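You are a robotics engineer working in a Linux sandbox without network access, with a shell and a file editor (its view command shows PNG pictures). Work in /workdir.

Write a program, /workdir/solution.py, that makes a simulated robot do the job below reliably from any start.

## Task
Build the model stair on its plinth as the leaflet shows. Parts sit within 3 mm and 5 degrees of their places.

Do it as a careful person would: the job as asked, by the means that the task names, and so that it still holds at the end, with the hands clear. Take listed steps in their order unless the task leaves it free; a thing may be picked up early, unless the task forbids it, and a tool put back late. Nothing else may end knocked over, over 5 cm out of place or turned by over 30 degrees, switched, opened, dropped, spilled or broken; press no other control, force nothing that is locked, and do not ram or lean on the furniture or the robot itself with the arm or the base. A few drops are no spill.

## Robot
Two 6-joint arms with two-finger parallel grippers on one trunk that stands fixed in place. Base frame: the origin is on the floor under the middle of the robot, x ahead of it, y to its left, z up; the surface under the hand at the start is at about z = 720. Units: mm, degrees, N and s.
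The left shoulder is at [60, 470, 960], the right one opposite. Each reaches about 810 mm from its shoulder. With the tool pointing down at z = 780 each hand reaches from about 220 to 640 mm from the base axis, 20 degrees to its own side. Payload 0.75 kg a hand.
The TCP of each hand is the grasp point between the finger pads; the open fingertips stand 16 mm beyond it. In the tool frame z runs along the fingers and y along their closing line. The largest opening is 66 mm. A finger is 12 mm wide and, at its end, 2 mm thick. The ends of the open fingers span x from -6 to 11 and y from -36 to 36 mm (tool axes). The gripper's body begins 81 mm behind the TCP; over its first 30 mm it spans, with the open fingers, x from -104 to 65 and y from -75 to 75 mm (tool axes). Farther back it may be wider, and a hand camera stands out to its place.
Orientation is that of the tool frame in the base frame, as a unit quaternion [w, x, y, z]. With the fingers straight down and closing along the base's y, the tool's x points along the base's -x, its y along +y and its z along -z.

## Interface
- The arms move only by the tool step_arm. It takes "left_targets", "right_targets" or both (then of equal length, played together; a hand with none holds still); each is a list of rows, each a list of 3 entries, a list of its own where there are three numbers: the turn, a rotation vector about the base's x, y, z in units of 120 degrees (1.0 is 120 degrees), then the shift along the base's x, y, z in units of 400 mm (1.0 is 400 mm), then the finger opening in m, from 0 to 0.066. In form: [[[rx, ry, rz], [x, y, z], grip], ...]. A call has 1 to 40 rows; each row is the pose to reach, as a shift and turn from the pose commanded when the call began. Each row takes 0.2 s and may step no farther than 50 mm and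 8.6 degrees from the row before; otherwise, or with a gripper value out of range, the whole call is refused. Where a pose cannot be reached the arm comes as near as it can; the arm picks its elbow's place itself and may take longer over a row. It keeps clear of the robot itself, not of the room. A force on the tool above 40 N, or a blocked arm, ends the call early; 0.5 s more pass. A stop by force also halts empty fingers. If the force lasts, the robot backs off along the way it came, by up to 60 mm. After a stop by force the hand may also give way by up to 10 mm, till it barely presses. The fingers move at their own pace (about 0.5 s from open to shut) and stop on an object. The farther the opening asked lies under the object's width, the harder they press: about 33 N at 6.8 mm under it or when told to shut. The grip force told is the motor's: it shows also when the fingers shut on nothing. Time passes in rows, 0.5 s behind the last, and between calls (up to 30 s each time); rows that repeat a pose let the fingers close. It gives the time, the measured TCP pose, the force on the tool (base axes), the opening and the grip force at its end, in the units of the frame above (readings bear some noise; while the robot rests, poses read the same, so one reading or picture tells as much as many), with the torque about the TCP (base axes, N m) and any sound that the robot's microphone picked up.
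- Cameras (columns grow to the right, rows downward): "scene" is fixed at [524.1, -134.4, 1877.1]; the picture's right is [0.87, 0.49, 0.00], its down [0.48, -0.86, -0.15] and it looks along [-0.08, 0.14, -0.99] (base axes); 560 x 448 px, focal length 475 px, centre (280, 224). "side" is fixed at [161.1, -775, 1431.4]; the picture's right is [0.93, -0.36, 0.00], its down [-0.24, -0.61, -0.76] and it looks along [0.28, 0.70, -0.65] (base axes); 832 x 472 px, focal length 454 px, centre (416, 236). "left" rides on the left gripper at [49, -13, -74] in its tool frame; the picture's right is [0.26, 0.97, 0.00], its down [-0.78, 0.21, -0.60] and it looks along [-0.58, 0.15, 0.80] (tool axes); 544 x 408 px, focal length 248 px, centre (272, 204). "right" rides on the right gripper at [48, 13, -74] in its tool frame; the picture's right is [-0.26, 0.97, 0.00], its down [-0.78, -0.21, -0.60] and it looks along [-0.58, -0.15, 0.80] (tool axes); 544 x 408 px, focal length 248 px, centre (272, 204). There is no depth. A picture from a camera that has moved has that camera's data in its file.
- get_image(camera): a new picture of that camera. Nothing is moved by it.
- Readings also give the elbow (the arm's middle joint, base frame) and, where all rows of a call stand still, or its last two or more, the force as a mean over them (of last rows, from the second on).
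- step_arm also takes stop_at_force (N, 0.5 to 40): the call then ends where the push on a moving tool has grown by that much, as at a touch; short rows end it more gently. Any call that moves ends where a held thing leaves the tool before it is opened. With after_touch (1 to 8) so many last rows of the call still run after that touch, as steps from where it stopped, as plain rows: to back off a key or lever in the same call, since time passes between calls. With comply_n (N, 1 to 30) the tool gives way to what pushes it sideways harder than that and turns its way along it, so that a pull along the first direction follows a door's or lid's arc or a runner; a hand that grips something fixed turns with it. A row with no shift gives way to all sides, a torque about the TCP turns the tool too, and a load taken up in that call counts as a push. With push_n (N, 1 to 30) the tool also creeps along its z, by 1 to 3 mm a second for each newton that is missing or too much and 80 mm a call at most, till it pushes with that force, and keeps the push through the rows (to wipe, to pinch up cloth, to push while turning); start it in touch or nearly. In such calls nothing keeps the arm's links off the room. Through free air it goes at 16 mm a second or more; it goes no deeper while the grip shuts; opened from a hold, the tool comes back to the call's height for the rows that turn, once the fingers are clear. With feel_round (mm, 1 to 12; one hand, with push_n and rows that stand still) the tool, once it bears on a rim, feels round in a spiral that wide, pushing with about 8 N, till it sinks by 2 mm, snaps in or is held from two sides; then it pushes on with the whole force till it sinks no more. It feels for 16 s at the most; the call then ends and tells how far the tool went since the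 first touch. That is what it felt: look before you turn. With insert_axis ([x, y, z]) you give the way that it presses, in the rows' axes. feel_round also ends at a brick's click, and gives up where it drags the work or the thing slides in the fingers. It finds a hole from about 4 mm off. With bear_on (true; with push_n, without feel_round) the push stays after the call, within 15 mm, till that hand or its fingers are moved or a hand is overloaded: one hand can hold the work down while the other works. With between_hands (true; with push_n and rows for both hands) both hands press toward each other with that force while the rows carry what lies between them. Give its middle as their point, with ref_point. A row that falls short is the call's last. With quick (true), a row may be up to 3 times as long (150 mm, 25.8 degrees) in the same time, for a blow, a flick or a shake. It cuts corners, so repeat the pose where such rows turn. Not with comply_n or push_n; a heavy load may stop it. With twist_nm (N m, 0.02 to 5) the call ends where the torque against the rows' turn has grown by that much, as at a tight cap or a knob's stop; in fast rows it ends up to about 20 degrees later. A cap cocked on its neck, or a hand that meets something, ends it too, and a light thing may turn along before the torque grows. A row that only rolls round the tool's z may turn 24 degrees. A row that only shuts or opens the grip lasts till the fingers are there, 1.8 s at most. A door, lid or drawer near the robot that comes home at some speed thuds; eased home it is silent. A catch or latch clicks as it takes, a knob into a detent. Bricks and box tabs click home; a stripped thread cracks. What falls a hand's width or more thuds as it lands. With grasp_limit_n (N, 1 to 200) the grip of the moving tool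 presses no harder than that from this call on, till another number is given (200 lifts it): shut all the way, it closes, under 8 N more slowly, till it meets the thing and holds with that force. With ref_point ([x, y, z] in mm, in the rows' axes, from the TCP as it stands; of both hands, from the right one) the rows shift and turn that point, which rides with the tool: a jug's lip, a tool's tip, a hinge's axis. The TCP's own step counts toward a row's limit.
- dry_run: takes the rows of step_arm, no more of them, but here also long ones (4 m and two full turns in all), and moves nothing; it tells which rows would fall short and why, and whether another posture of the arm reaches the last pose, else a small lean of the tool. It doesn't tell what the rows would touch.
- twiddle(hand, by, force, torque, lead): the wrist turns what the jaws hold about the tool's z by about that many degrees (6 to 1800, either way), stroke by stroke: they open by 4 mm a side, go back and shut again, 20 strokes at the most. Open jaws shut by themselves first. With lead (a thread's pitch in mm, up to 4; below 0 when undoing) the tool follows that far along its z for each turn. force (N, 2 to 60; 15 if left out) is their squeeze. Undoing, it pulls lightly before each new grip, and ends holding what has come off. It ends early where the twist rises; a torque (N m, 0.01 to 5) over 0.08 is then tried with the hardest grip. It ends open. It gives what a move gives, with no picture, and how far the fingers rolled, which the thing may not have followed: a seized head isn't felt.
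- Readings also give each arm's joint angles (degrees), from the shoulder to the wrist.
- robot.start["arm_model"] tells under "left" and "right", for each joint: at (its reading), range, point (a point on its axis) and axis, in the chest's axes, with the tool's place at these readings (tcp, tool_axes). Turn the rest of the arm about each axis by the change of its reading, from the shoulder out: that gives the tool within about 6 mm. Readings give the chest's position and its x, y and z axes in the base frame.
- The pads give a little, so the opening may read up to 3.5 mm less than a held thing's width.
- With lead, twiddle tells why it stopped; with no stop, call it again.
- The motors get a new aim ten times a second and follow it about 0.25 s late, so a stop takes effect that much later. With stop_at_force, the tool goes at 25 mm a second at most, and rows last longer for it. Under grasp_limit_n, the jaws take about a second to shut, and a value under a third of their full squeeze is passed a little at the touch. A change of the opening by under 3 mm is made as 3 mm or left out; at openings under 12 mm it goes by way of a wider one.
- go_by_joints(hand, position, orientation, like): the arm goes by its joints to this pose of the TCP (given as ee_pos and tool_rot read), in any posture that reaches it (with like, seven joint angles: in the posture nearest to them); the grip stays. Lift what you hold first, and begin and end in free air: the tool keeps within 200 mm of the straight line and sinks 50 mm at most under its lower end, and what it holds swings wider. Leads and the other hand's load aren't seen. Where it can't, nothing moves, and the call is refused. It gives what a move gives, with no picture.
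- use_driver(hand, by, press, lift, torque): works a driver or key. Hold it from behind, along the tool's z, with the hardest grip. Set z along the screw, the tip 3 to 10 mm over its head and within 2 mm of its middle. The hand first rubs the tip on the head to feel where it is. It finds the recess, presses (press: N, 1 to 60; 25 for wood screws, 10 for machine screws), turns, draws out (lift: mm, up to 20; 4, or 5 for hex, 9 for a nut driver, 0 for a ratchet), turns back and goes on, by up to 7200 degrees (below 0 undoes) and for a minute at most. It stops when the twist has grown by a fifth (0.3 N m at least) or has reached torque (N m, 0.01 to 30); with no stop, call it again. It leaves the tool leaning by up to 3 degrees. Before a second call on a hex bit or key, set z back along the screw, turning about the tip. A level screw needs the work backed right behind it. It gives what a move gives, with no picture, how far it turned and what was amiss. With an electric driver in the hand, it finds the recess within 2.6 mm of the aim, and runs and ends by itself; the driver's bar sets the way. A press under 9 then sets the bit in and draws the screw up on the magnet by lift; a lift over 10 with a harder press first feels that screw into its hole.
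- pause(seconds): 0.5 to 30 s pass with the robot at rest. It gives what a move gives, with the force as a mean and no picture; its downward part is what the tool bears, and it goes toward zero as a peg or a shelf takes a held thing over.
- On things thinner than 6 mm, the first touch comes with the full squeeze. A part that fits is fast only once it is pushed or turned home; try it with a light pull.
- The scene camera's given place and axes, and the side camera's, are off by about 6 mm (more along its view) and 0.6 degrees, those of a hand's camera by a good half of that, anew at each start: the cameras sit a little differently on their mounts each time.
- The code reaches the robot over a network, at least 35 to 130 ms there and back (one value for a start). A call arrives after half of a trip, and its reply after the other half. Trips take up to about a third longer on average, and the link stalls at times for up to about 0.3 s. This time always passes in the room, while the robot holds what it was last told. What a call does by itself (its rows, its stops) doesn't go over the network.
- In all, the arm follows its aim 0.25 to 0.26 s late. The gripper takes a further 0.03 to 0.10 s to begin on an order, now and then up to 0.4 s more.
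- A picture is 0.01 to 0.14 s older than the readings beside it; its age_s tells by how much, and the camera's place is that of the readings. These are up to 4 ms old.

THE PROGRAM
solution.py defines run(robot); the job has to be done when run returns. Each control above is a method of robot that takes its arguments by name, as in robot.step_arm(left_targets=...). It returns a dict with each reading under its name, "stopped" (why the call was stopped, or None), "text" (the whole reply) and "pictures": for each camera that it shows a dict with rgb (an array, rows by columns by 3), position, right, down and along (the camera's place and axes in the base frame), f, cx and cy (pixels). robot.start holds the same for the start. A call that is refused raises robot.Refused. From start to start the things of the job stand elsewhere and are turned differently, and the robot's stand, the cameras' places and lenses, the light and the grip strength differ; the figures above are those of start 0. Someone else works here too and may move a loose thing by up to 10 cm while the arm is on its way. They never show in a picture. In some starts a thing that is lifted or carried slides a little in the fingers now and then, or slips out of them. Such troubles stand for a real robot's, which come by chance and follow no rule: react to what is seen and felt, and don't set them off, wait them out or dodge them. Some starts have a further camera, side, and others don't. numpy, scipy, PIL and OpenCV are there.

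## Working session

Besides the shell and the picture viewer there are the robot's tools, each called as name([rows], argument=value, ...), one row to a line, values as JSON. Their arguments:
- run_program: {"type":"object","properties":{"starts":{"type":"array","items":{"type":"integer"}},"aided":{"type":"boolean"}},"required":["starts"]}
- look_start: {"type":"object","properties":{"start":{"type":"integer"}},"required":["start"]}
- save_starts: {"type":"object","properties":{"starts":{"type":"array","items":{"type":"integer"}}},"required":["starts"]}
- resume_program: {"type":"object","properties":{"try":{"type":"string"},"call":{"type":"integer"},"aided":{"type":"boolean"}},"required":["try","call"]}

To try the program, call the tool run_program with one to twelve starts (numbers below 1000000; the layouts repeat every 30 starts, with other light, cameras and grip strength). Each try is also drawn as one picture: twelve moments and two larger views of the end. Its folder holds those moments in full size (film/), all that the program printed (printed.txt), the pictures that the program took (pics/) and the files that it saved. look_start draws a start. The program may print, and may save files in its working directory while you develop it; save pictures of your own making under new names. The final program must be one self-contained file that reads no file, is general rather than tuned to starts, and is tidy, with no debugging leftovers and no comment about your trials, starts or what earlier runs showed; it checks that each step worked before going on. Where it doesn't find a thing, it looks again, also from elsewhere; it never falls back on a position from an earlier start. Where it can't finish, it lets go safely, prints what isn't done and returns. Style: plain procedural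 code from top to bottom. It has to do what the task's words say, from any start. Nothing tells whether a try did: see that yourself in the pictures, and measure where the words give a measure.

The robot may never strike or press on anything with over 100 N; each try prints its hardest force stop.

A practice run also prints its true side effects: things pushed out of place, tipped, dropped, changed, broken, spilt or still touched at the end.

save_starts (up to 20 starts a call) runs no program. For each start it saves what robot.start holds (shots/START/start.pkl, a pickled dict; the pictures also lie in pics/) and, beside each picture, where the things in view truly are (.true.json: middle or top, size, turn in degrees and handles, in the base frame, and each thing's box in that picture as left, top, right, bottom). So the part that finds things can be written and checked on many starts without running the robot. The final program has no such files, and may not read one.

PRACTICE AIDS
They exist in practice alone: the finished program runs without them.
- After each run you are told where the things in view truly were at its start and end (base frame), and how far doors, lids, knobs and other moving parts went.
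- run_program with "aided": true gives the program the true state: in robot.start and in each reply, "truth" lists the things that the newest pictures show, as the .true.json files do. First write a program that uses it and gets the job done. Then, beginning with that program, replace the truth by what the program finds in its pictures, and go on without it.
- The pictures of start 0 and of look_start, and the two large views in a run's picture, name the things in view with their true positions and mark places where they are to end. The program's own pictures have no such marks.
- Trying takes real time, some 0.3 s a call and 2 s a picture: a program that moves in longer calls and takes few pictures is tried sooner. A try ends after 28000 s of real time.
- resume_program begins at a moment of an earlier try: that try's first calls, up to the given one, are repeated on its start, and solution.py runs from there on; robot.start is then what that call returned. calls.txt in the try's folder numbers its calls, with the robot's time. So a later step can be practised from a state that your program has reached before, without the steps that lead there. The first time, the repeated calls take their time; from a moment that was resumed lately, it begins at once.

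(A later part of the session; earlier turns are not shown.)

```bash
cd /workdir; ls; wc -l src/*.py; cat src/g_job.py
```

```text
__pycache__
ba.py
build.py
dev.py
devhook.py
f.sh
geo.py
lg.sh
mont.py
old
olddev.py
pics
plot.py
runs
sh.py
shots
shw.py
sm.py
solution.py
src
start0
tmp
x.txt
xlib.py
  222 src/a_geom.py
  221 src/b_arm.py
  171 src/c_kit.py
  200 src/d_see.py
  291 src/e_plan.py
  297 src/f_look.py
  369 src/g_job.py
 1771 total
# ---------------------------------------------------------------- handling the parts

IN_HAND = (1, 0.3, 1, 0.8, 1.5, 0.8)


def travel(world, arm, *goals):
    """Takes an arm to the first of these sets of joint angles that it can get to, round whatever is in the way."""
    for berth, goal in [(1, goal) for goal in goals[:3]] + [(berth, goal) for goal in goals[:1] for berth in (0.4, 0.15, 0)]:
        path = route(world, arm, goal, berth)
        log('travel', arm['name'], goal.round(0), berth, None if path is None else len(path))  #D
        if path is not None:
            arm['sag'], arm['play'] = 0.5 * arm['sag'], 0.8 * arm['play']
            arrived = drive(world, arm, path, 0.2 + 0.6 * berth)
            learn(arm, goal if arrived else arm['q'])
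            return arrived
    return False


def park(world, arm):
    return np.abs(arm['q'] - PARK).max() < 8 or travel(world, arm, PARK)


def steer(world, arm, T, within):
    """Brings the tool to T, again and again until the fingertips are within that many mm of their place."""
    for _ in range(3):
        if size(carry(tool(arm), PINCH) - carry(T, PINCH)) < within:
            break
        if not glide(world, arm, T):
            return False
    return True


def back_away(world, arm):
    return glide(world, arm, tool(arm) @ frame(-BACK_OFF[-1] * EZ), pace=0.25)


def let_go(world, part, T):
    """Opens the hand that holds the part, which is then taken to be at T, and draws it back."""
    arm = world['arms'][part['holder']]
    part.update(T=T, holder=None, last=T[:3, 3])
    arm['held'] = None
    set_fingers(world, arm, opening_for(part['width'], 7))
    back_away(world, arm)
    set_fingers(world, arm, opening_for(part['width'], 20))


def calibrate(world, arm):
    """Looks at the plinth and the racks from several sides until the arm's errors are known."""
    side, good = 1 if arm['name'] == 'left' else -1, 0
    for spot in ((-60, 200, 10), (0, 0, 30), (-60, 200, 10), (0, 280, 20), (0, 60, 20), (-100, 300, 10), (0, 100, 20)):
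        points = np.multiply(spot, (1, side, 1)) + np.array(corners_of(-70, 70, -90, 90, 20, 20))
        far, last = ((230, 300), [tool(arm)[:3, 3]]) if good else ((330, 380), [])
        if good < 4 and travel(world, arm, *viewpoints(world, arm, points, far, crosswise=last)):
            good += (look(world, [arm]) or 0) > FAIR
    log('calibrated', arm['name'], good, arm['errors'])  #D
    return park(world, arm) and good > 1


def face(world, points, far, part=None, crosswise=()):
    """Brings an empty hand's camera to where it sees points well from about that far; gives the arm, or None."""
    for arm in sorted(world['arms'].values(), key=lambda arm: size(arm['base'][:3, 3] - points.mean(0))):
        park(world, other_arm(world, arm))
        if travel(world, arm, *viewpoints(world, arm, points, (far, far + 90), part, crosswise)):
            set_fingers(world, arm, WIDEST)
            return arm


def close_up(world, part, crosswise):
    points = carry(part['T'], np.vstack([part['kind']['skin'][::4]] + [part['kind']['feet']] * 6))
    return face(world, points, 130 + size(np.ptp(points, axis=0)) / 3, part, crosswise)


def steady_view(world, arm):
    """A hand's view, with the camera's frame corrected by the standing things in it."""
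    view = hand_view(world, arm)
    locate(world, [view])
    return dict(view, T=tool(arm) @ arm['mount'])


def unlike(kind, A, B):
    """Whether a part at pose A sticks out well beyond where it would be at pose B."""
    return depth_in(kind['form'], carry(inverse(B) @ A, kind['skin'])).min() < -4


def inspect(world, part, T):
    """Looks closely for the part near the pose T; if it has moved or fallen, or may lie another way, two views must agree."""
    part['T'], kind, eyes = T, part['kind'], []
    extent, loose = kind['form']['high'] - kind['form']['low'], 0.5 if len(part['rests']) == 1 else 3
    for again in range(4):
        was, middle = part['T'], carry(part['T'], kind['middle'])
        arm = close_up(world, part, eyes + [middle + 999 * was[:3, extent.argmax()]])
        view = arm and steady_view(world, arm)
        found = view and candidates(world, view, part, (middle, size(extent) / 2 + 25))
        log('inspect', part['name'], found and np.array([f[0] for f in found[:6]]), found and gap(found[0][1], np.eye(4), found[0][1][:3, 3])[3:], found and found[0][1][:3, 3])  #D
        if not found or found[0][0] < 0.25:
            break
        (best, T), eyes = found[0], [view['T'][:3, 3]]
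        agreed = again and not unlike(kind, T, was)
        if not agreed:
            part['T'] = T
            doubt_part(world, 1.5, 1.5, loose, 2 * loose, 2 * loose, 2)
        locate(world, [view], part)
        rival = any(score > 0.8 * best and unlike(kind, other, T) for score, other in found)
        if agreed or not (loose > 1 or rival or size(carry(T, kind['middle']) - middle) > 20):
            return True
    part['T'] = None
    return False


def find(world, part):
    """Finds a loose part: where it was, else by the scene camera, else by looking all over the bench with the hands."""
    if part['T'] is not None and inspect(world, part, part['T']):
        return True
    for arm in world['arms'].values():
        park(world, arm)
    found = candidates(world, scene_view(world), part, count=3)
    log('scene', part['name'], [(round(f[0], 2), f[1][:3, 3].round()) for f in found[:4]])  #D
    if any(inspect(world, part, T) for score, T in found[:2] if score > 0.1):
        return True
    part['rests'] = part['kind']['rests']
    spots = sorted(grid((110, 110), (420, 210), 0, 0, 0, 0)[:, :3] - 50 * EX, key=lambda spot: size(spot - part['last']))
    for spot in [part['last'] * (1, 1, 0.3)] + spots[:9]:
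        arm = face(world, spot + np.array(corners_of(-80, 80, -80, 80, 10, 10)), 260)
        found = candidates(world, steady_view(world, arm), part, count=3) if arm else []
        log('sweep', part['name'], spot, [(round(f[0], 2), f[1][:3, 3].round()) for f in found[:4]])  #D
        if found and found[0][0] > 0.2 and inspect(world, part, found[0][1]):
            return True
    return False


def close_on(world, part, arm, grasp, width):
    """Brings open fingers round the part, looking on the way, and shuts them. Gives the part's pose in the hand, or None."""
    if not part['holder']:
        park(world, other_arm(world, arm))
    planned, others = pose_of(world, part), things(world, part)
    slack = next((s for s in (10, 7) if room(carry(planned @ grasp, finger_points(width + s))[None], 0, others) > 0.7), 5)
    set_fingers(world, arm, opening_for(width, slack))
    if not travel(world, arm, joints_for(arm, planned @ grasp @ frame(-BACK_OFF[-1] * EZ))) or part['T'] is None:
        return None
    doubt_part(world, *(IN_HAND if part['holder'] else (0.5, 0.5, 0.3, 0.5, 0.5, 0.6)))
    for back, within in ((22, 1.5), (12, 1.5), (0, 1.2)):
        match = look(world, [arm], part, GOOD if back > 12 else FAIR) if back else None
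        unseen = match is not None and match < 0.3 and not part['racked']
        if unseen or not steer(world, arm, pose_of(world, part) @ grasp @ frame(-back * EZ), within) or part['T'] is None:
            back_away(world, arm)
            return None
    log('  seen', part['name'], gap(pose_of(world, part), planned))  #D
    pose = pose_of(world, part)
    set_fingers(world, arm, 0)
    log('  closed', arm['width'], 'for', width, 'tool moved', gap(tool(arm), pose @ grasp))  #D
    part['racked'] = False
    if not max(0.8, width - 4.5) < arm['width'] < width + 2:
        set_fingers(world, arm, opening_for(width, slack))
        back_away(world, arm)
        return None
    slide = gap(inverse(tool(arm)) @ pose, inverse(grasp), PINCH)
    return motion(slide * (1, 0, 1, 0, 1, 0), PINCH) @ inverse(grasp)


def take(world, part, hold):
    """Picks the part up or takes it from the other hand."""
    arm, grasp, width, pose = hold
    giver, given = world['arms'].get(part['holder']), part.get('width')
    if giver and not (park(world, arm) and part['holder'] and travel(world, giver, joints_for(giver, pose @ inverse(part['T'])))):
        return False
    rise = 0 if giver else way_out(world, part)[0][2, 3] - part['T'][2, 3]
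    T = close_on(world, part, arm, grasp, width)
    if T is None:
        return False
    part.update(T=T, holder=arm['name'], width=width)
    arm['held'] = part
    if giver:
        giver['held'] = None
        set_fingers(world, giver, opening_for(given, 12))
        back_away(world, giver)
    else:
        glide(world, arm, frame(rise * EZ) @ tool(arm), 0.15)
    if part['holder']:
        doubt_part(world, *IN_HAND)
        match = look(world, [arm], part)
        log('  in hand', match, gap(part['T'], inverse(grasp), PINCH), arm['width'])  #D
    return part['holder'] is not None


def set_down(world, part):
    """Lays the held part on a free spot of the bench."""
    arm, pose = world['arms'][part['holder']], resting_place(world, part)
    log('SET DOWN', part['name'], None if pose is None else (pose[:3, 3], turn_of(pose)))  #D
    if pose is None:
        return False
    goal = pose @ inverse(part['T'])
    park(world, other_arm(world, arm))
    if not (travel(world, arm, joints_for(arm, frame(40 * EZ) @ goal)) and follow(world, arm, [frame(-2 * EZ) @ goal], 0.1)):
        return False
    let_go(world, part, pose)
    part['rests'] = part['kind']['rests']
    return True


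def short_of(world, part, goal):
    """How far the part's feet are at most above, and on average in front of and beside, where they are at goal."""
    offsets = carry(pose_of(world, part), part['kind']['feet']) - carry(goal, part['kind']['feet'])
    return offsets[:, 2].max(), offsets[:, 1].mean(), abs(offsets[:, 0].mean())


def lower_in(world, part, eyes, goal, enough, attempt):
    """Lowers the held part to goal a step at a time; where it is held up it is pressed again, then stirred about.

    A snug part is first brought back against the stair, which deflects a hand sideways; the top tread has nothing behind it
    to lean on. Later attempts aim a little aside."""
    arm, snug, stuck = eyes[0], part['kind']['snug'], 0
    aside = CHANCE.normal(size=3) * (1, 1 - snug, 0) * min(0.3 * attempt, 1)
    aside += (snug and part['name'] != 'tread 4') * np.array([1 if arm['name'] == 'right' else -1, -0.9, 0])
    drop, (height, out, _) = goal[2, 3] - part['place'][2, 3], short_of(world, part, goal)
    for _ in range(16):
        tucking = snug and out > 1.6 and height + drop > 6.5
        if stuck > (0 if tucking else 3):
            break
        level = height + 0.5 if tucking else max(height - 8, -2)
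        star = carry(spin(EZ, CHANCE.uniform(0, 360) + 144 * np.arange(6)), (0.4 + 0.7 * stuck) * (1 - 0.3 * snug) * EX)
        spots = aside + level * EZ + np.vstack([star[:6 * (stuck > 1)], np.zeros(3)])
        if not follow(world, arm, frame(spots) @ goal @ inverse(part['T']), 0.06):
            return False
        world['doubt'] += BEARING[arm['name']]
        match = locate(world, [hand_view(world, eye) for eye in eyes], part, enough) or 0
        before, (height, out, beside) = height, short_of(world, part, goal)
        log('  lower', stuck, level, match, 'h', height + drop, 'off', gap(pose_of(world, part), part['place']), 'F', DEV['trace'][-len(eyes) - 1][3][arm['name'] + '_ft_force'])  #D
        if height + drop < (2.5 if stuck < 3 else 5.5) or (drop and height < 2.5 and max(out, beside - 0.5) < 0.5 + 0.15 * attempt):
            return True
        stuck = 0 if height < before - 3 or (tucking and out < 1.6) else stuck + 1
    return False


def seated(world, part, eyes):
    """Looks whether a part that was let go sits in its place; where that isn't clear, again from other sides."""
    for enough in (0.5, 0.45, 0.35):
        part['T'] = part['place']
        doubt_part(world, 0.6, 0.6, 1, 0.7, 0.7, 0.7)
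        match = (look(world, eyes, part) if eyes else None) or 0
        off = gap(part['T'], part['place'], carry(part['place'], part['kind']['middle']))
        log('PUT', part['name'], match, off)  #D
        if match > enough and size(off[:3]) < 2.2 and size(off[3:]) < 3.5:
            part['T'] = part['place']
            return True
        part['racked'] = match > 0.5
        if enough > 0.35:
            eyes = [arm for arm in [close_up(world, part, [tool(eye)[:3, 3] for eye in eyes[-1:]])] if arm]
    if not part['racked']:
        part.update(T=None, rests=part['kind']['rests'])
    return False


def put(world, part, leniency, tries):
    """Sets the held part into its place, watched by the other hand, and lets go."""
    arm, kind = world['arms'][part['holder']], part['kind']
    watcher, widths = other_arm(world, arm), np.full(len(kind['turns']), part['width'])
    costs, ways = place_costs(world, arm, part, kind['turns'] @ inverse(part['T']), widths, leniency + 2)
    part['T'] = part['T'] @ inverse(kind['turns'][costs.argmin()])
    first, above, goal = [part['place'] @ pose for pose in kind['ways'][ways[costs.argmin()]][1]]
    if not (park(world, watcher) and part['holder'] and travel(world, arm, joints_for(arm, first @ inverse(part['T'])))):
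        return False
    posts = watch_post(world, part, above, goal)
    set_fingers(world, watcher, WIDEST)
    eyes = [arm, watcher] if travel(world, watcher, *posts) else [arm]
    if not part['holder']:
        return False
    doubt_part(world, *IN_HAND)
    for attempt in range(tries, tries + 4):
        for pose in (frame(7 * EZ) @ above, above):
            match = look(world, eyes, part) or 0
            log('  at', match, gap(pose_of(world, part), part['place']))  #D
            if match < 0.3 or not glide(world, arm, pose @ inverse(part['T']), 0.1):
                return False
        if lower_in(world, part, eyes, goal, min(match - 0.1, GOOD), attempt):
            let_go(world, part, part['place'])
            return seated(world, part, eyes)
        if not (part['holder'] and follow(world, arm, [frame(10 * EZ) @ above @ inverse(part['T'])], 0.1)):
            break
    if part['holder']:
        glide(world, arm, first @ inverse(part['T']))
    return False


def choose_among_twins(world, part):
    """Of the loose parts that are just like this one, gives it the one that is easiest to bring."""
    twins = [p for p in world['parts'] if p['kind'] is part['kind'] and not (p['done'] or p['racked'] or p['T'] is None)]
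    if len(twins) > 1:
        best = min(twins, key=lambda twin: plan(dict(world, parts=[p for p in world['parts'] if p is not twin]),
                                                dict(twin, place=part['place']))[1])
        for key in ('T', 'last', 'rests'):
            part[key], best[key] = best[key], part[key]


def build_in(world, part):
    """Does whatever it takes to get one part into its place."""
    choose_among_twins(world, part)
    setbacks = 0
    while setbacks < 9 and not part['done']:
        if not (part['holder'] or part['racked'] or find(world, part)):
            setbacks += 4
            continue
        for leniency in (0, 1.5, 3):
            holds, cost = plan(world, part, leniency, min(setbacks, 3))
            if holds:
                break
        log('PLAN', part['name'], setbacks, leniency, cost, holds and ' -> '.join(h[0]['name'] + ' ' + desc(h[1]) for h in holds))  #D
        if not holds or (part['holder'] and int(setbacks) in (3, 6)):
            part['racked'] = False
            setbacks += 1 if part['holder'] and set_down(world, part) else 3
        elif part['holder'] and len(holds) == 1:
            part['done'] = put(world, part, leniency, int(setbacks))
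            setbacks += 1
        else:
            setbacks += 0.125 if take(world, part, holds[bool(part['holder'])]) else 1
    return part['done']


def clear_early(world, part):
    """Moves a loose part to a handier spot if the stair would be in the way of picking it up when its turn comes."""
    for leniency in (0, 1.5, 3, 3):
        turn_comes = [p['name'] for p in world['parts']].index(part['name'])
        later = [dict(p, T=p['place']) for p in world['parts'][:turn_comes]] + world['parts'][turn_comes:]
        if part['T'] is None or easiest_pick(dict(world, parts=later), part, 0)[1] < 6 or not find(world, part):
            return
        hold, cost = easiest_pick(world, part, leniency)
        log('EARLY', part['name'], leniency, cost, hold[0]['name'], desc(hold[1]))  #D
        if cost < np.inf and take(world, part, hold):
            any(set_down(world, part) for _ in range(3) if part['holder'])


def survey(world):
    """Parks the arms, finds the bench and the loose parts, and calibrates both arms."""
    for arm in world['arms'].values():
        fit_mount(world['robot'].start, arm)
        set_aim(world, arm, world['robot'].start)
        drive(world, arm, [PARK], 0.8)
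    if not any(fit_bench(world) for _ in range(3)):
        return False
    view = scene_view(world)
    fit_leaflet(world, view)
    for part in 2 * world['parts']:
        if part['T'] is None:
            found = candidates(world, view, part, count=3)
            part['T'] = found[0][1] if found and found[0][0] > 0.22 else None
            log('survey', part['name'], np.array([f[0] for f in found]), found and (found[0][1][:3, 3], turn_of(found[0][1])))  #D
    return all([calibrate(world, arm) for arm in world['arms'].values()])


def new_world(robot):
    errors = np.zeros(54)
    arms = {name: new_arm(robot.start, name, errors, slice(24 * k, 24 * k + 24)) for k, name in enumerate(SHOULDERS)}
    return dict(robot=robot, errors=errors, doubt=block_diag(ARM_DOUBT, ARM_DOUBT, np.eye(6)), parts=parts_list(),
                arms=arms, fixed=[(form, np.eye(4)) for form in [PLINTH] + RACKS])


def run(robot):
    world = new_world(robot)
    if survey(world):
        for part in world['parts'][-3:]:
            clear_early(world, part)
        for part in world['parts']:
            if not (part['done'] or build_in(world, part)):
                break
        for arm in world['arms'].values():
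            any(set_down(world, arm['held']) for _ in range(3) if arm['held'])
        for arm in world['arms'].values():
            park(world, arm)
    missing = [part['name'] for part in world['parts'] if not part['done']]
    print('Not done: ' + ', '.join(missing) if missing else 'The stair is built.')
```

```bash
cd /workdir; cat src/c_kit.py src/e_plan.py
```

```text
# ---------------------------------------------------------------- the kit
# The bench frame has its origin on the bench top under the middle of the flight; the stair rises toward -y.

GOING, RISE = 44, 30
PITCH = np.degrees(np.arctan2(RISE, GOING))
STEPS = range(4)


def plinth_shape():
    grooves = [(x - 7.15, x + 7.15, -88.1, 88.3, 12, 99) for x in (-42, 42)] + [(-42, 42, 78.7, 85.3, 14, 99)]
    base = blocks([(-72, 72, -157, 138, 0, 21.8)], WALNUT, grooves + [(34.85, 49.15, 101.85, 116.15, 5, 99)])
    walls = blocks([(-49.3, 49.3, -144.2, -88.1, 21.8, 134.2)], WHITE, [(-34.6, 34.6, -91.1, 0, 0, 999)])
    top = blocks([(-57, 57, -148, -88.5, 134.2, 141.8)], OAK,
                 [(-35, 35, -91.1, 0, 0, 999), (34.85, 49.15, -112.15, -97.85, 0, 999)])
    return shape(base + walls + top)


def string_shape(side):
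    fronts, tops = [88 - GOING * k for k in STEPS], [32 + RISE * k for k in STEPS]
    slot = (2.1, 9) if side < 0 else (-9, -2.1)
    board = blocks([(-7.1, 7.1, y - GOING, y, 0, z) for y, z in zip(fronts, tops)], WHITE,
                   [(*slot, y - 9.15, y - 3.05, z - RISE, 999) for y, z in zip(fronts, tops)])
    dowels = [(0, y - 33.2, [(z, 2.4), (z + 4.8, 2.4), (z + 7.2, 1.4)], OAK) for y, z in zip(fronts, tops)]
    return shape(board, dowels, [bore(0, y - 19.7, z, 3.1) for y, z in zip(fronts, tops) if side > 0])


def tread_shape():
    board = blocks([(-57, 57, -24, 26.1, -4, 4), (-34.3, 34.3, -26.5, -24, -4, 4)], OAK)
    return shape(board, holes=[bore(x, y, z, r) for x, y, r in ((-42, -13.3, 2.7), (42, -13.3, 2.7), (42, 0.2, 3.9)) for z in (4, -4)])


def post_shape(height):
    return shape(blocks([(-9.9, 9.9, -9.9, 9.9, 0, height), (-6.9, 6.9, -6.9, 6.9, -16, 0)], OAK,
                        [(-4.4, 4.4, -20, 20, height - 33.5, 999)]))


def spindle_shape():
    profile = [(-20, 1.9), (-17, 2.9), (0, 2.9), (0, 5.9), (20.5, 5.9), (22, 5.3), (24.5, 5.7), (29.5, 4.8), (38, 6),
               (71, 4.2), (74.5, 5.4), (79, 4.5), (88, 4.3), (88, 3), (101, 3), (104, 1.8)]
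    return shape([], [(0, 0, profile, WHITE)], step=2)


def rail_shape():
    """The handrail as it lies on the bench, its lower end toward +y."""
    level, slope = spin(EX, PITCH), np.tan(np.radians(PITCH))
    section = [(side * x, z) for side in (1, -1) for x, z in ((7.9, 0), (7.9, 12.5), (4, 17))]
    bar = hull([(x, end * 116.9 - z * slope, z) for x, z in section for end in (1, -1)], OAK)
    lower = hull(carry(frame((0, 116.9, 0)) @ level, corners_of(-4, 4, -1, 9, 1.7, 13.2)), OAK)
    upper = hull(carry(frame((0, -116.9, 0)) @ level, corners_of(-4, 4, -8.5, 1, 6.7, 19.3)), OAK)
    groove = [(3.3 * side, y, 0, 0, side, 0) for side in (1, -1) for y in np.arange(-96, 97, 4)]
    return shape([bar, lower, upper], holes=groove, step=2)


def cap_shape():
    base = hull(corners_of(-14.4, 14.4, -14.4, 14.4, 0, 10.4) + corners_of(-10.5, 10.5, -10.5, 10.5, 14, 14), OAK)
    ball = [(24.1 + 9.5 * np.sin(a), 9.5 * np.cos(a)) for a in np.radians(np.linspace(-62, 85, 11))]
    return shape([base], [(0, 0, [(14, 4.5)] + ball, OAK)], step=1.5)


PLINTH = plinth_shape()
RACKS = [shape(blocks([box], BOARD)) for box in (
    (-18, 78, -413, -205, 0, 15.6), (-52, 52, 190, 342, 0, 11.8), (-197, -129, 95, 439, 0, 7.8),
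    (-128, -92, -374, -214, 0, 23.7), (-183, -67, -451, -407, 0, 21.7))]
BENCH_TOP = shape(blocks([(-275, 410, -600, 600, -200, 0)], BENCH), step=200)
LEAFLET = shape([hull([(x, y, z) for y in (-210, 210) for x, z in ((0, 0), (150, 260), (200, 0))], PAPER)], step=8)
PAD = 3.4


def kind_of(form, stuff, pinches, turns, rests, ways, feet, step=10, snug=False):
    """A kind of part with all the grasps on it.

    A pinch is (point, closing axis, width, how far the fingertips pass the point, cost); turns are those about z that
    leave the part the same, rests the turns in which it can lie. A way is (cost, poses) and leads into the part's place;
    its second pose is just short of touching. Feet are the points that have to meet the stair. A snug part is set
    against what is behind it."""
    grasps, facts, ring = [], [], spin(EY, np.arange(0, 360, step))[:, None] @ spin(EZ, np.array([0, 180]))
    throat = np.linspace((PAD, 0, -10), (PAD, 0, -80), 15)
    for point, closing, width, beyond, cost in pinches:
        across = frame(point, np.array([np.roll(closing, -1), closing, np.roll(closing, 1)]).T)
        T = across @ ring.reshape(-1, 4, 4) @ frame((-PAD, 0, beyond - 16))
        buried = (depth_in(form, carry(T, throat).reshape(-1, 3)) > 0).reshape(len(T), -1).sum(1)
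        T, buried = T[buried < 8], buried[buried < 8]
        free = room(carry(T, np.vstack([finger_points(width + 4)] + list(PALM_SKINS.values()))), 0, [(form, np.eye(4))], 2)
        grasps += list(T[free > 0.5])
        facts += [(width, cost + 0.4 * count) for count in buried[free > 0.5]]
    turns, middle = spin(EZ, np.arange(turns) * 360 / turns), (form['low'] + form['high']) / 2
    rests = frame(R=turn(np.array(rests))) @ frame(-middle)
    rests = frame(np.outer(carry(rests, form['corners'])[..., 2].min(1), -EZ)) @ rests
    widths, costs = np.tile(np.transpose(facts), len(turns))
    return dict(form=form, stuff=stuff, skin=skin_of(form, 7), grasps=(turns[:, None] @ grasps).reshape(-1, 4, 4),
                widths=widths, costs=costs, families=len(grasps), turns=turns, feet=np.array(feet, float),
                rests=rests, ways=ways, middle=middle, snug=snug)


def way_down(*offsets):
    """Poses at (y, z) from a part's place, and that place."""
    return [frame((0, y, z)) for y, z in offsets + ((0, 0),)]


def string_kind(side):
    spots = [(70, 20), (50, 20), (25, 50), (5, 50), (-15, 80), (-34, 80), (-56, 110), (-74, 110), (-20, 60), (-58, 90),
             (-74, 60), (-74, 14), (-25, 14), (25, 14)]
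    pinches = [((0, y, z), EX, 14.2, 4, abs(y + 21) / 35) for y, z in spots] + [((0, -66, z), EY, 44, 3, 2) for z in (114, 117)]
    tipped = [frame((0, 88, 0)) @ pose @ spin(EX, -5.5) @ frame((0, -88, 0)) for pose in way_down((8, 40), (0, 14))]
    return kind_of(string_shape(side), WHITE, pinches, 1, [(0, 0, 0), (0, 90, 0), (0, -90, 0), (90, 0, 0)],
                   [(0, way_down((12, 40), (1, 14))), (4, tipped)], [(0, 88, 0), (0, -88, 0)], snug=True)


def riser_kind():
    pinches = [((x, 0, z), EY, 5.6, 4, abs(x) / 30 + (z > 9) / 2) for x in (-28, -14, 0, 14, 28) for z in (8, 11, -8)]
    pinches += [((x, 0, 0), EZ, 30, 1.2, 1) for x in (-30, 0, 30)]
    return kind_of(shape(blocks([(-39.5, 39.5, -2.8, 2.8, -15, 15)], WHITE), step=2), WHITE, pinches, 2,
                   [(0, 0, 0), (90, 0, 0)], [(0, way_down((4, 50), (0, 34)))], [(-39.5, 0, -15), (39.5, 0, -15)])


def tread_kind():
    pinches = [((side * x, 1, z), EY, 50.1, 3.5, 1 + z / 2) for x, z in ((55, 0), (56.2, 0), (57.4, 0), (55.5, 2), (57, 2))
               for side in (1, -1)]
    pinches += [((x, -0.2, 0), EY, 52.6, beyond, (beyond < 4) / 2) for x in (-22, 0, 22) for beyond in (2.5, 6)]
    pinches += [((x, y, 0), EZ, 8, 4, 1.5) for x, y in ((-48, 8), (48, 8), (0, 18), (0, -18))]
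    straight = way_down((12, 36), (5, 12))
    ways = [(0, straight)] + [(drop / 2, straight[:-1] + [frame(drop * EZ)]) for drop in (4.6, 6)]
    return kind_of(tread_shape(), OAK, pinches, 1, [(0, 0, 0), (0, 180, 0)], ways,
                   [(-42, -13.3, -4), (42, -13.3, -4)], snug=True)


def post_kind(height):
    pinches = [((0, 0, z), axis, 19.8, 5, abs(z - 60) / 60) for z in (14, 40, 65, height - 46) for axis in (EX, EY)]
    pinches += [((0, 0, height - 16), EX, 19.8, 5, 1)]
    return kind_of(post_shape(height), OAK, pinches, 2, [(0, 0, 0), (90, 0, 0), (0, 90, 0)],
                   [(0, way_down((0, 42), (0, 20)))], [(0, 0, -16), (0, 0, 0)])


def spindle_kind():
    pinches = [((0, 0, z), EY, width, 4, abs(z - 35) / 80) for z, width in ((9, 12), (36, 12), (58, 10), (78, 9.5))]
    return kind_of(spindle_shape(), WHITE, pinches, 18, [(90, 0, 0)], [(0, way_down((0, 45), (0, 24)))],
                   [(0, 0, -20), (0, 0, 0)], 15)


def rail_kind():
    pinches = [((0, y, z), axis, width, 4, abs(y) / 50) for y in np.arange(-8, 9) * 13.4 - 2
               for z, axis, width in ((7, EX, 15.8), (8.5, EZ, 17))]
    pinches += [((0, y, 2.5), EX, 15.8, 2, 4) for y in (-30, 0, 30)]
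    ways = [(0, [spin(EX, PITCH) @ pose @ spin(EX, -PITCH) for pose in way_down((0, 70), (0, 46))])]
    return kind_of(rail_shape(), OAK, pinches, 1, [(0, roll, 0) for roll in (0, 90, -90, 131, -131, 180)], ways,
                   [(0, 120, 0), (0, -120, 0)])


def cap_kind():
    pinches = [((x, 0, 5.2), EY, 28.8, 3, abs(x) / 20) for x in (-8, 0, 8)]
    pinches += [((0, 0, 24.1), EY, 19, 4, 2)]
    return kind_of(cap_shape(), OAK, pinches, 4, [(0, 0, 0), (105, 0, 0)], [(0, way_down((0, 34), (0, 10)))],
                   [(10, 10, 0), (-10, -10, 0)])


def parts_list():
    """The parts in the leaflet's order: each with its place, and with its place in a rack unless it lies loose."""
    riser, tread, spindle, cap = riser_kind(), tread_kind(), spindle_kind(), cap_kind()
    rows = [('plain string', string_kind(-1), (-42, 0, 12), (0, -309, 6)),
            ('bored string', string_kind(1), (42, 0, 12), (60, -309, 6))]
    rows += [(f'riser {k + 1}', riser, (0, 81.9 - GOING * k, 29 + RISE * k), (0, 209 + 38 * k, 19)) for k in STEPS]
    rows += [(f'tread {k + 1}', tread, (0, 68.1 - GOING * k, 48 + RISE * k), None) for k in STEPS]
    rows += [('short post', post_kind(139.5), (42, 109, 22), (-158, -429, 22)),
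             ('tall post', post_kind(157), (42, -105, 142), (-92, -429, 22))]
    rows += [(f'spindle {k + 1}', spindle, (42, 68.3 - GOING * k, 52 + RISE * k), (-110, -234 - 40 * k, 24)) for k in STEPS]
    rows += [('handrail', rail_kind(), (42, 2, 193.2), None), ('lower cap', cap, (42, 109, 155), None),
             ('upper cap', cap, (42, -105, 292.5), None)]
    return [dict(name=name, kind=kind, place=frame(place) @ spin(EX, -PITCH * (name == 'handrail')), holder=None,
                 T=None if rack is None else frame(rack), racked=rack is not None, done=False, rests=kind['rests'][:1],
                 last=np.array(rack or (-160, 0, 0)))
            for name, kind, place, rack in rows]
# ---------------------------------------------------------------- planning

PARK = np.array([0, -45, 130, 0, 80, 0.0])
STAND = shape(blocks([(-400, 187, -650, 650, 700, 835)] + [(-20, 140, y - 80, y + 80, 835, 900) for y in (-470, 470)],
                     BLACK), step=200)
BACK_OFF = (12, 28, 50)


def pose_of(world, part):
    return part['T'] if part['holder'] is None else tool(world['arms'][part['holder']]) @ part['T']


def other_arm(world, arm):
    return world['arms']['left' if arm['name'] == 'right' else 'right']


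def things(world, but=None):
    """The bodies in the room other than the arms, what they hold, and the part but."""
    loose = [part for part in world['parts'] if part is not but and part['holder'] is None and part['T'] is not None]
    return world['fixed'] + world['furniture'] + [(part['kind']['form'], part['T']) for part in loose]


def laden_bodies(world, arm):
    return arm_bodies(arm) + ([(arm['held']['kind']['form'], pose_of(world, arm['held']))] if arm['held'] else [])


def room_at(arm, q, opening, bodies, load=None, enough=30.0):
    """How far the arm keeps from bodies at each of the joint angles q; load is points in the tool frame."""
    T, (upper, fore) = tool_at(arm, q), limbs_at(arm, q)
    groups = [(carry(T, finger_points(opening)), 0), (carry(T, PALM_SKINS[arm['name']]), 5), (carry(fore, FORE_SKIN), 10),
              (carry(upper, UPPER_SKIN[UPPER_SKIN[:, 2] > 120]), 10)] + ([] if load is None else [(carry(T, load), 0)])
    least = np.full(len(q), float(enough))
    for points, radius in groups:
        live = least > -5
        if live.any():
            least[live] = np.minimum(least[live], room(points[live], radius, bodies, enough))
    return least


def load_of(arm):
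    return carry(arm['held']['T'], arm['held']['kind']['skin']) if arm['held'] else None


def inland(points):
    """How far points lie within the bench's edges."""
    return np.minimum(points - BENCH_TOP['low'], BENCH_TOP['high'] - points)[..., :2].min(-1)


def route(world, arm, goal, berth):
    """Joint angles that lead to goal and keep a load over the bench, or None; berth (up to 1) is how widely they avoid things."""
    bodies, load = things(world) + laden_bodies(world, other_arm(world, arm)), load_of(arm)
    ends = np.array([arm['q'], goal])
    spots, tight = tool_at(arm, ends), room_at(arm, ends, arm['width'], bodies, load)
    nodes = [ends] + [joints_for(arm, frame(up * EZ) @ spots @ frame(-back * EZ))
                      for up, back in ((35, 0), (0, 45), (80, 0), (50, 50), (150, 0), (150, 30), (0, 120), (230, 60))]
    mixed = ends[0] + CHANCE.uniform(-0.1, 1.1, (150, 6)) * (ends[1] - ends[0])
    nodes = np.vstack(nodes + [mixed + CHANCE.normal((0, -22, 0, 0, 0, 0), (12, 16, 20, 20, 18, 20), (150, 6)), PARK])
    nodes = nodes[(leeway(nodes) > 0) | (np.arange(len(nodes)) < 2)]

    def clear(q):
        T = tool_at(arm, q)
        far = size(T[:, None, :3, 3] - spots[:, :3, 3])
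        over_bench = True if load is None else inland(carry(T, load.mean(0))) > min(inland(carry(spots, load.mean(0))).min() - 10, 80)
        return over_bench & (room_at(arm, q, arm['width'], bodies, load) > np.minimum((tight - 1.5 + 0.22 * berth * far).min(1), 8 + 14 * berth))

    lengths, checked = size((nodes[:, None] - nodes) * LEVERS) + 60, set()
    for attempt in range(120):
        before, way = dijkstra(lengths, indices=0, return_predecessors=True)[1], [1]
        while way[0] > 0:
            way.insert(0, before[way[0]])
        if way[0] < 0:
            return None
        for a, b in zip(way, way[1:]):
            if (a, b) not in checked:
                line = np.linspace(nodes[a], nodes[b], int(lengths[a, b] / 16) + 2)[1:]
                if not (clear(line[::-4]).all() and clear(line).all()):
                    lengths[a, b] = lengths[b, a] = np.inf
                    break
                checked.add((a, b))
        else:
            return nodes[way[1:]]
        if attempt == 0:
            lengths[2 + np.flatnonzero(~clear(nodes[2:]))] = np.inf


def opening_for(width, slack):
    return np.clip(width + slack, 14, WIDEST)


def stance_costs(world, arm, part, grasps, widths, poses, slack, leniency=0):
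    """For each grasp, the cost of holding the part through poses and of coming and going with open fingers at the last.

    With leniency the fingers may come that much nearer to things than they should."""
    bodies, held = things(world, part), poses[-1] @ grasps
    frames = [held] + [held @ frame(-back * EZ) for back in BACK_OFF[::-1]] + [pose @ grasps for pose in poses[:-1]]
    q = joints_for(arm, np.array(frames))
    free = leeway(q).min(0)
    live = np.flatnonzero((free > -leniency) & (np.abs(q - q[0]).max((0, 2)) < 45))
    least = np.full(len(grasps), 8.0)
    for k in range(len(q)):
        if len(live):
            opening = opening_for(widths[live], slack) if k <= len(BACK_OFF) else widths[live] + 2
            least[live] = np.minimum(least[live], room_at(arm, q[k, live], opening, bodies, enough=8.0))
            live = live[least[live] > 0.8 - leniency]
    upward = (held @ arm['mount'])[:, 2, 2]
    costs = np.full(len(grasps), np.inf)
    tight = 4 / np.maximum(least, 1) + 3 * np.maximum(1 - least, 0) - 0.5
    costs[live] = (tight + np.maximum(10 - free, 0) / 6 + 2 * np.maximum(upward + 0.55, 0))[live]
    return costs


def way_out(world, part):
    """Poses through which a part is lifted from where it stands, the highest first."""
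    rises = np.array([70, 50, 35, 25])
    free = room(carry(frame(np.outer(rises, EZ)) @ part['T'], part['kind']['skin']), 0, things(world, part), 14)
    top = rises[np.flatnonzero(free >= free.max() - 1)[-1]]
    return [frame(rise * EZ) @ part['T'] for rise in (top, 12, 0)]


def by_family(kind, costs):
    """For each grasp the least cost among those that the part's symmetry makes the same, and which of them has it."""
    table = costs.reshape(-1, kind['families'])
    best = table.argmin(0) * kind['families'] + np.arange(kind['families'])
    return np.tile(table.min(0), len(table)), np.tile(best, len(table))


def place_costs(world, arm, part, grasps, widths, leniency=0):
    """For each grasp the cost of setting the part into its place, and the way that is best for it."""
    table = [extra + stance_costs(world, arm, part, grasps, widths, [part['place'] @ pose for pose in poses], 7, leniency)
             for extra, poses in part['kind']['ways']]
    return np.min(table, 0), np.argmin(table, 0)


def pick_costs(world, arm, part, leniency):
    """For each grasp the cost of picking the part up with it."""
    kind = part['kind']
    return kind['costs'] + stance_costs(world, arm, part, kind['grasps'], kind['widths'], way_out(world, part),
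                                        10 - 1.7 * leniency, leniency)


def easiest_pick(world, part, leniency):
    """The hold with which a part is most easily picked up, and its cost."""
    arms, kind = list(world['arms'].values()), part['kind']
    costs = np.array([pick_costs(world, arm, part, leniency) for arm in arms])
    side, best = np.unravel_index(costs.argmin(), costs.shape)
    return (arms[side], kind['grasps'][best], kind['widths'][best], part['T']), costs.min()


def rough_apart(grasps, widths):
    """A guess at how far the two hands keep from each other, for each left grasp and each right one."""
    radii, balls = np.array([3, 7, 15] * 2 + [24, 24, 24, 28, 15, 30]), []
    for T, width in zip(grasps, widths):
        finger = np.array([(3, 3, 13), (2, 7, -4), (0, 16, -38)]) + np.multiply.outer(width, EY / 2)[:, None]
        palm = np.tile([(0, -52, -97), (0, 0, -97), (0, 52, -97), (-85, 0, -115), (55, 0, -81), (0, 0, -160)], (len(T), 1, 1))
        balls.append(carry(T, np.concatenate([finger, finger * (1, -1, 1), palm], 1)).astype(np.float32))
    return np.min([cdist(balls[0][:, i], balls[1][:, j]) - radii[i] - radii[j] for i in range(12) for j in range(12)], 0)


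def hands_apart(first, second):
    """How far two hands keep from each other when one of them comes or goes; each is (arm, grasp, width)."""
    least = 14
    for (arm, grasp, width), (other, take, span) in ((first, second), (second, first)):
        T = take @ frame(np.outer((0, 10, 20, 35, 50), -EZ))
        hand = hand_bodies(arm['name'], grasp, width)
        for points, radius in ((finger_points(span), 0), (finger_points(opening_for(span, 12)), 0), (PALM_SKINS[other['name']], 8)):
            least = min(least, room(carry(T, points), radius, hand, 14).min())
    return least


def meeting(world, giver, taker, part, grasp, take):
    """A pose of the part, low over the bench, at which one hand can pass it to the other; or None."""
    count = 6000
    spots = CHANCE.uniform((-190, -130, 60), (20, 130, 330), (count, 3)) + world['base'][1, 3] * EY
    poses = frame(spots, Rotation.from_quat(CHANCE.normal(size=(count, 4))).as_matrix()) @ frame(-part['kind']['middle'])
    q = np.array([joints_for(arm, poses @ T @ frame(-back * EZ)) for arm, T in ((giver, grasp), (taker, take))
                  for back in (0, BACK_OFF[-1])])
    free = leeway(q).min(0) - 2 * np.maximum(np.abs(q[::2] - q[1::2]).max((0, 2)) - 25, 0)
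    costs = np.maximum(20 - free, 0) / 6 + spots[:, 2] / 60 + size((q[0] - giver['q']) * LEVERS) / 600
    costs += 2 * np.maximum((poses @ take @ taker['mount'])[:, 2, 2] + 0.4, 0)
    best = [k for k in np.argsort(costs) if free[k] > 3][:60]
    if not best:
        return None
    bodies, skin = things(world, part), carry(inverse(grasp), part['kind']['skin'])
    least = np.min([room_at(arm, q[k, best], WIDEST, bodies, skin if k == 0 else None)
                    for k, arm in enumerate((giver, giver, taker, taker))], 0)
    for k in np.array(best)[least > 25]:
        limbs = arm_bodies(dict(giver, q=q[0, k]))[3:]
        if room_at(taker, q[2:, k], WIDEST, limbs).min() > 15 and room_at(
                giver, q[:2, k], WIDEST, arm_bodies(dict(taker, q=q[2, k]))[3:]).min() > 15:
            return poses[k]


def plan(world, part, leniency=0, whim=0):
    """The cheapest chain of holds that takes a part to its place, and its cost.

    A hold is (arm, grasp, width, the part's pose as it is taken); a part that is in a hand already begins with that.
    Whim is added to the costs at random, so that a new try goes about it differently."""
    kind, holds, firsts, lasts = part['kind'], [], [], []
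    grasps, widths, count = kind['grasps'], kind['widths'], len(kind['grasps'])
    for arm in world['arms'].values():
        last = by_family(kind, place_costs(world, arm, part, grasps, widths, leniency)[0])[0] + kind['costs']
        first = np.full(count, np.inf)
        if not part['holder']:
            costs = pick_costs(world, arm, part, leniency) + CHANCE.uniform(0, whim, count)
            best = by_family(kind, costs)[1]
            first[best] = costs[best]
        chosen = [np.argsort(first + last)[:5], CHANCE.permutation(count)[:120]]
        chosen += [np.argsort(costs + CHANCE.uniform(0, 4, count))[:min(200, (costs < np.inf).sum())] for costs in (first, last)]
        chosen = np.unique(np.concatenate(chosen))
        holds.append([(arm, grasps[k], widths[k], kind['costs'][k]) for k in chosen])
        firsts, lasts = firsts + list(first[chosen]), lasts + list(last[chosen])
        if arm['held'] is part:
            own = kind['turns'] @ inverse(part['T'])
            holds[-1].append((arm, own[0], part['width'], 0))
            firsts.append(0)
            lasts.append(place_costs(world, arm, part, own, np.full(len(own), part['width']), leniency + 2)[0].min())
    apart = rough_apart(*([np.array([hold[k] for hold in side]) for side in holds] for k in (1, 2)))
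    lefts, holds = len(holds[0]), holds[0] + holds[1]
    lengths, meetings = np.full((len(holds) + 2,) * 2, np.inf), {}
    lengths[:lefts, lefts:-2] = np.where(apart > 3, 5 + 20 / np.clip(apart, 3, 25), np.inf)
    lengths[:-2, :-2] = np.minimum(lengths, lengths.T)[:-2, :-2] + CHANCE.uniform(0, whim, len(holds)) + [hold[3] for hold in holds]
    lengths[-2, :-2], lengths[:-2, -1] = np.add(firsts, 0.01), np.add(lasts, 0.01)
    for _ in range(120):
        costs, before = dijkstra(lengths, indices=len(holds), return_predecessors=True)
        if costs[-1] == np.inf:
            break
        chain = [before[-1]]
        while before[chain[0]] < len(holds):
            chain.insert(0, before[chain[0]])
        for a, b in zip(chain, chain[1:]):
            if (a, b) not in meetings:
                fits = hands_apart(holds[a][:3], holds[b][:3]) > 3
                meetings[a, b] = meeting(world, holds[a][0], holds[b][0], part, holds[a][1], holds[b][1]) if fits else None
            if meetings[a, b] is None:
                lengths[a] += 0.1
                lengths[:, b] += 0.1
                lengths[a, b] = np.inf
                break
        else:
            poses = [part['T']] + [meetings[pair] for pair in zip(chain, chain[1:])]
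            return [holds[k][:3] + (pose,) for k, pose in zip(chain, poses)], costs[-1]
    return None, np.inf


def resting_place(world, part):
    """A free and handy spot on the bench where the held part can be laid down, if need be just as it is held; or None."""
    arm, kind, count = world['arms'][part['holder']], part['kind'], 4000
    spots, grasp = CHANCE.uniform((-215, -400, 0), (-90, 400, 0), (count, 3)), inverse(part['T'])
    hanging = spin(EY, 180) @ part['T']
    lowest = min(carry(hanging, kind['skin'])[:, 2].min(), -19)
    stances = [rest @ again for rest in kind['rests'] for again in kind['turns']] + [frame(-lowest * EZ) @ hanging]
    picks = CHANCE.integers(len(stances), size=count)
    poses = frame(spots) @ spin(EZ, CHANCE.uniform(0, 360, count)) @ np.array(stances)[picks]
    keep = np.flatnonzero(leeway(joints_for(arm, poses @ grasp)) > 0)[:800]
    if len(keep):
        poses, picks = poses[keep], picks[keep]
        skins = carry(poses, kind['skin'][::3])
        free = np.minimum(room(skins, 0, [body for body in things(world) if body[0] is not BENCH_TOP], 60), inland(skins).min(1))
        costs = stance_costs(world, arm, part, np.tile(grasp, (len(poses), 1, 1)), np.full(len(poses), part['width']),
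                             [frame(40 * EZ) @ poses, poses], 8, 2)
        costs += 150 / np.maximum(free, 0.01) + np.abs(poses[:, 1, 3] - world['base'][1, 3]) / 150
        costs += 2 * (poses[:, 2, 2] < 0.9) + 15 * (picks == len(stances) - 1)
        if costs.min() < 60:
            return poses[costs.argmin()]


def viewpoints(world, arm, points, reach, part=None, crosswise=(), more=()):
    """Joint angles from which the arm's camera has a good view of points, the best first.

    The part does not count as hiding them; the view should run across the lines from crosswise; more are further bodies."""
    count, middle = 5000, points.mean(0)
    azimuth, slant, roll, far = CHANCE.uniform((0, 12, 0, reach[0]), (360, 72, 360, reach[1]), (count, 4)).T
    cameras = frame(middle) @ spin(EZ, azimuth) @ spin(EY, 180 - slant) @ spin(EZ, roll) @ frame(np.outer(far, -EZ)) @ spin(EX, -20)
    q, eyes = joints_for(arm, cameras @ inverse(arm['mount'])), cameras[:, :3, 3]
    costs = np.maximum(12 - leeway(q), 0) / 8 + size((q - arm['q']) * LEVERS) / 1500 + far / 100 + np.abs(slant - 45) / 60
    for spot in crosswise:
        costs += 3 * (unit(eyes - middle) @ unit(spot - middle)) ** 2
    best = np.flatnonzero(leeway(q) > 2)
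    ranked, best = best[np.argsort(costs[best] + CHANCE.uniform(0, 1.5, len(best)))], best[:0]
    other = other_arm(world, arm)
    around, solid = things(world, part) + arm_bodies(other) + list(more), things(world) + laden_bodies(world, other) + list(more)
    for first in range(0, len(ranked), 160):
        if len(best) < 30:
            batch = ranked[first:first + 160]
            best = np.r_[best, batch[room_at(arm, q[batch], WIDEST, solid) > 24]][:60]
    for k in best:
        seen = (points - eyes[k]) @ cameras[k, :3, :3]
        hidden = cast(around + hand_bodies(arm['name'], cameras[k] @ inverse(arm['mount']), WIDEST)[:2], eyes[k], points - eyes[k])
        shown = (np.abs(seen[:, :2]) < seen[:, 2:] * (1, 0.75)).all(1) & (hidden[0] > 1 - 2 / seen[:, 2])
        costs[k] += 6 * (1 - shown.mean())
    return list(q[best[np.argsort(costs[best])]])
```

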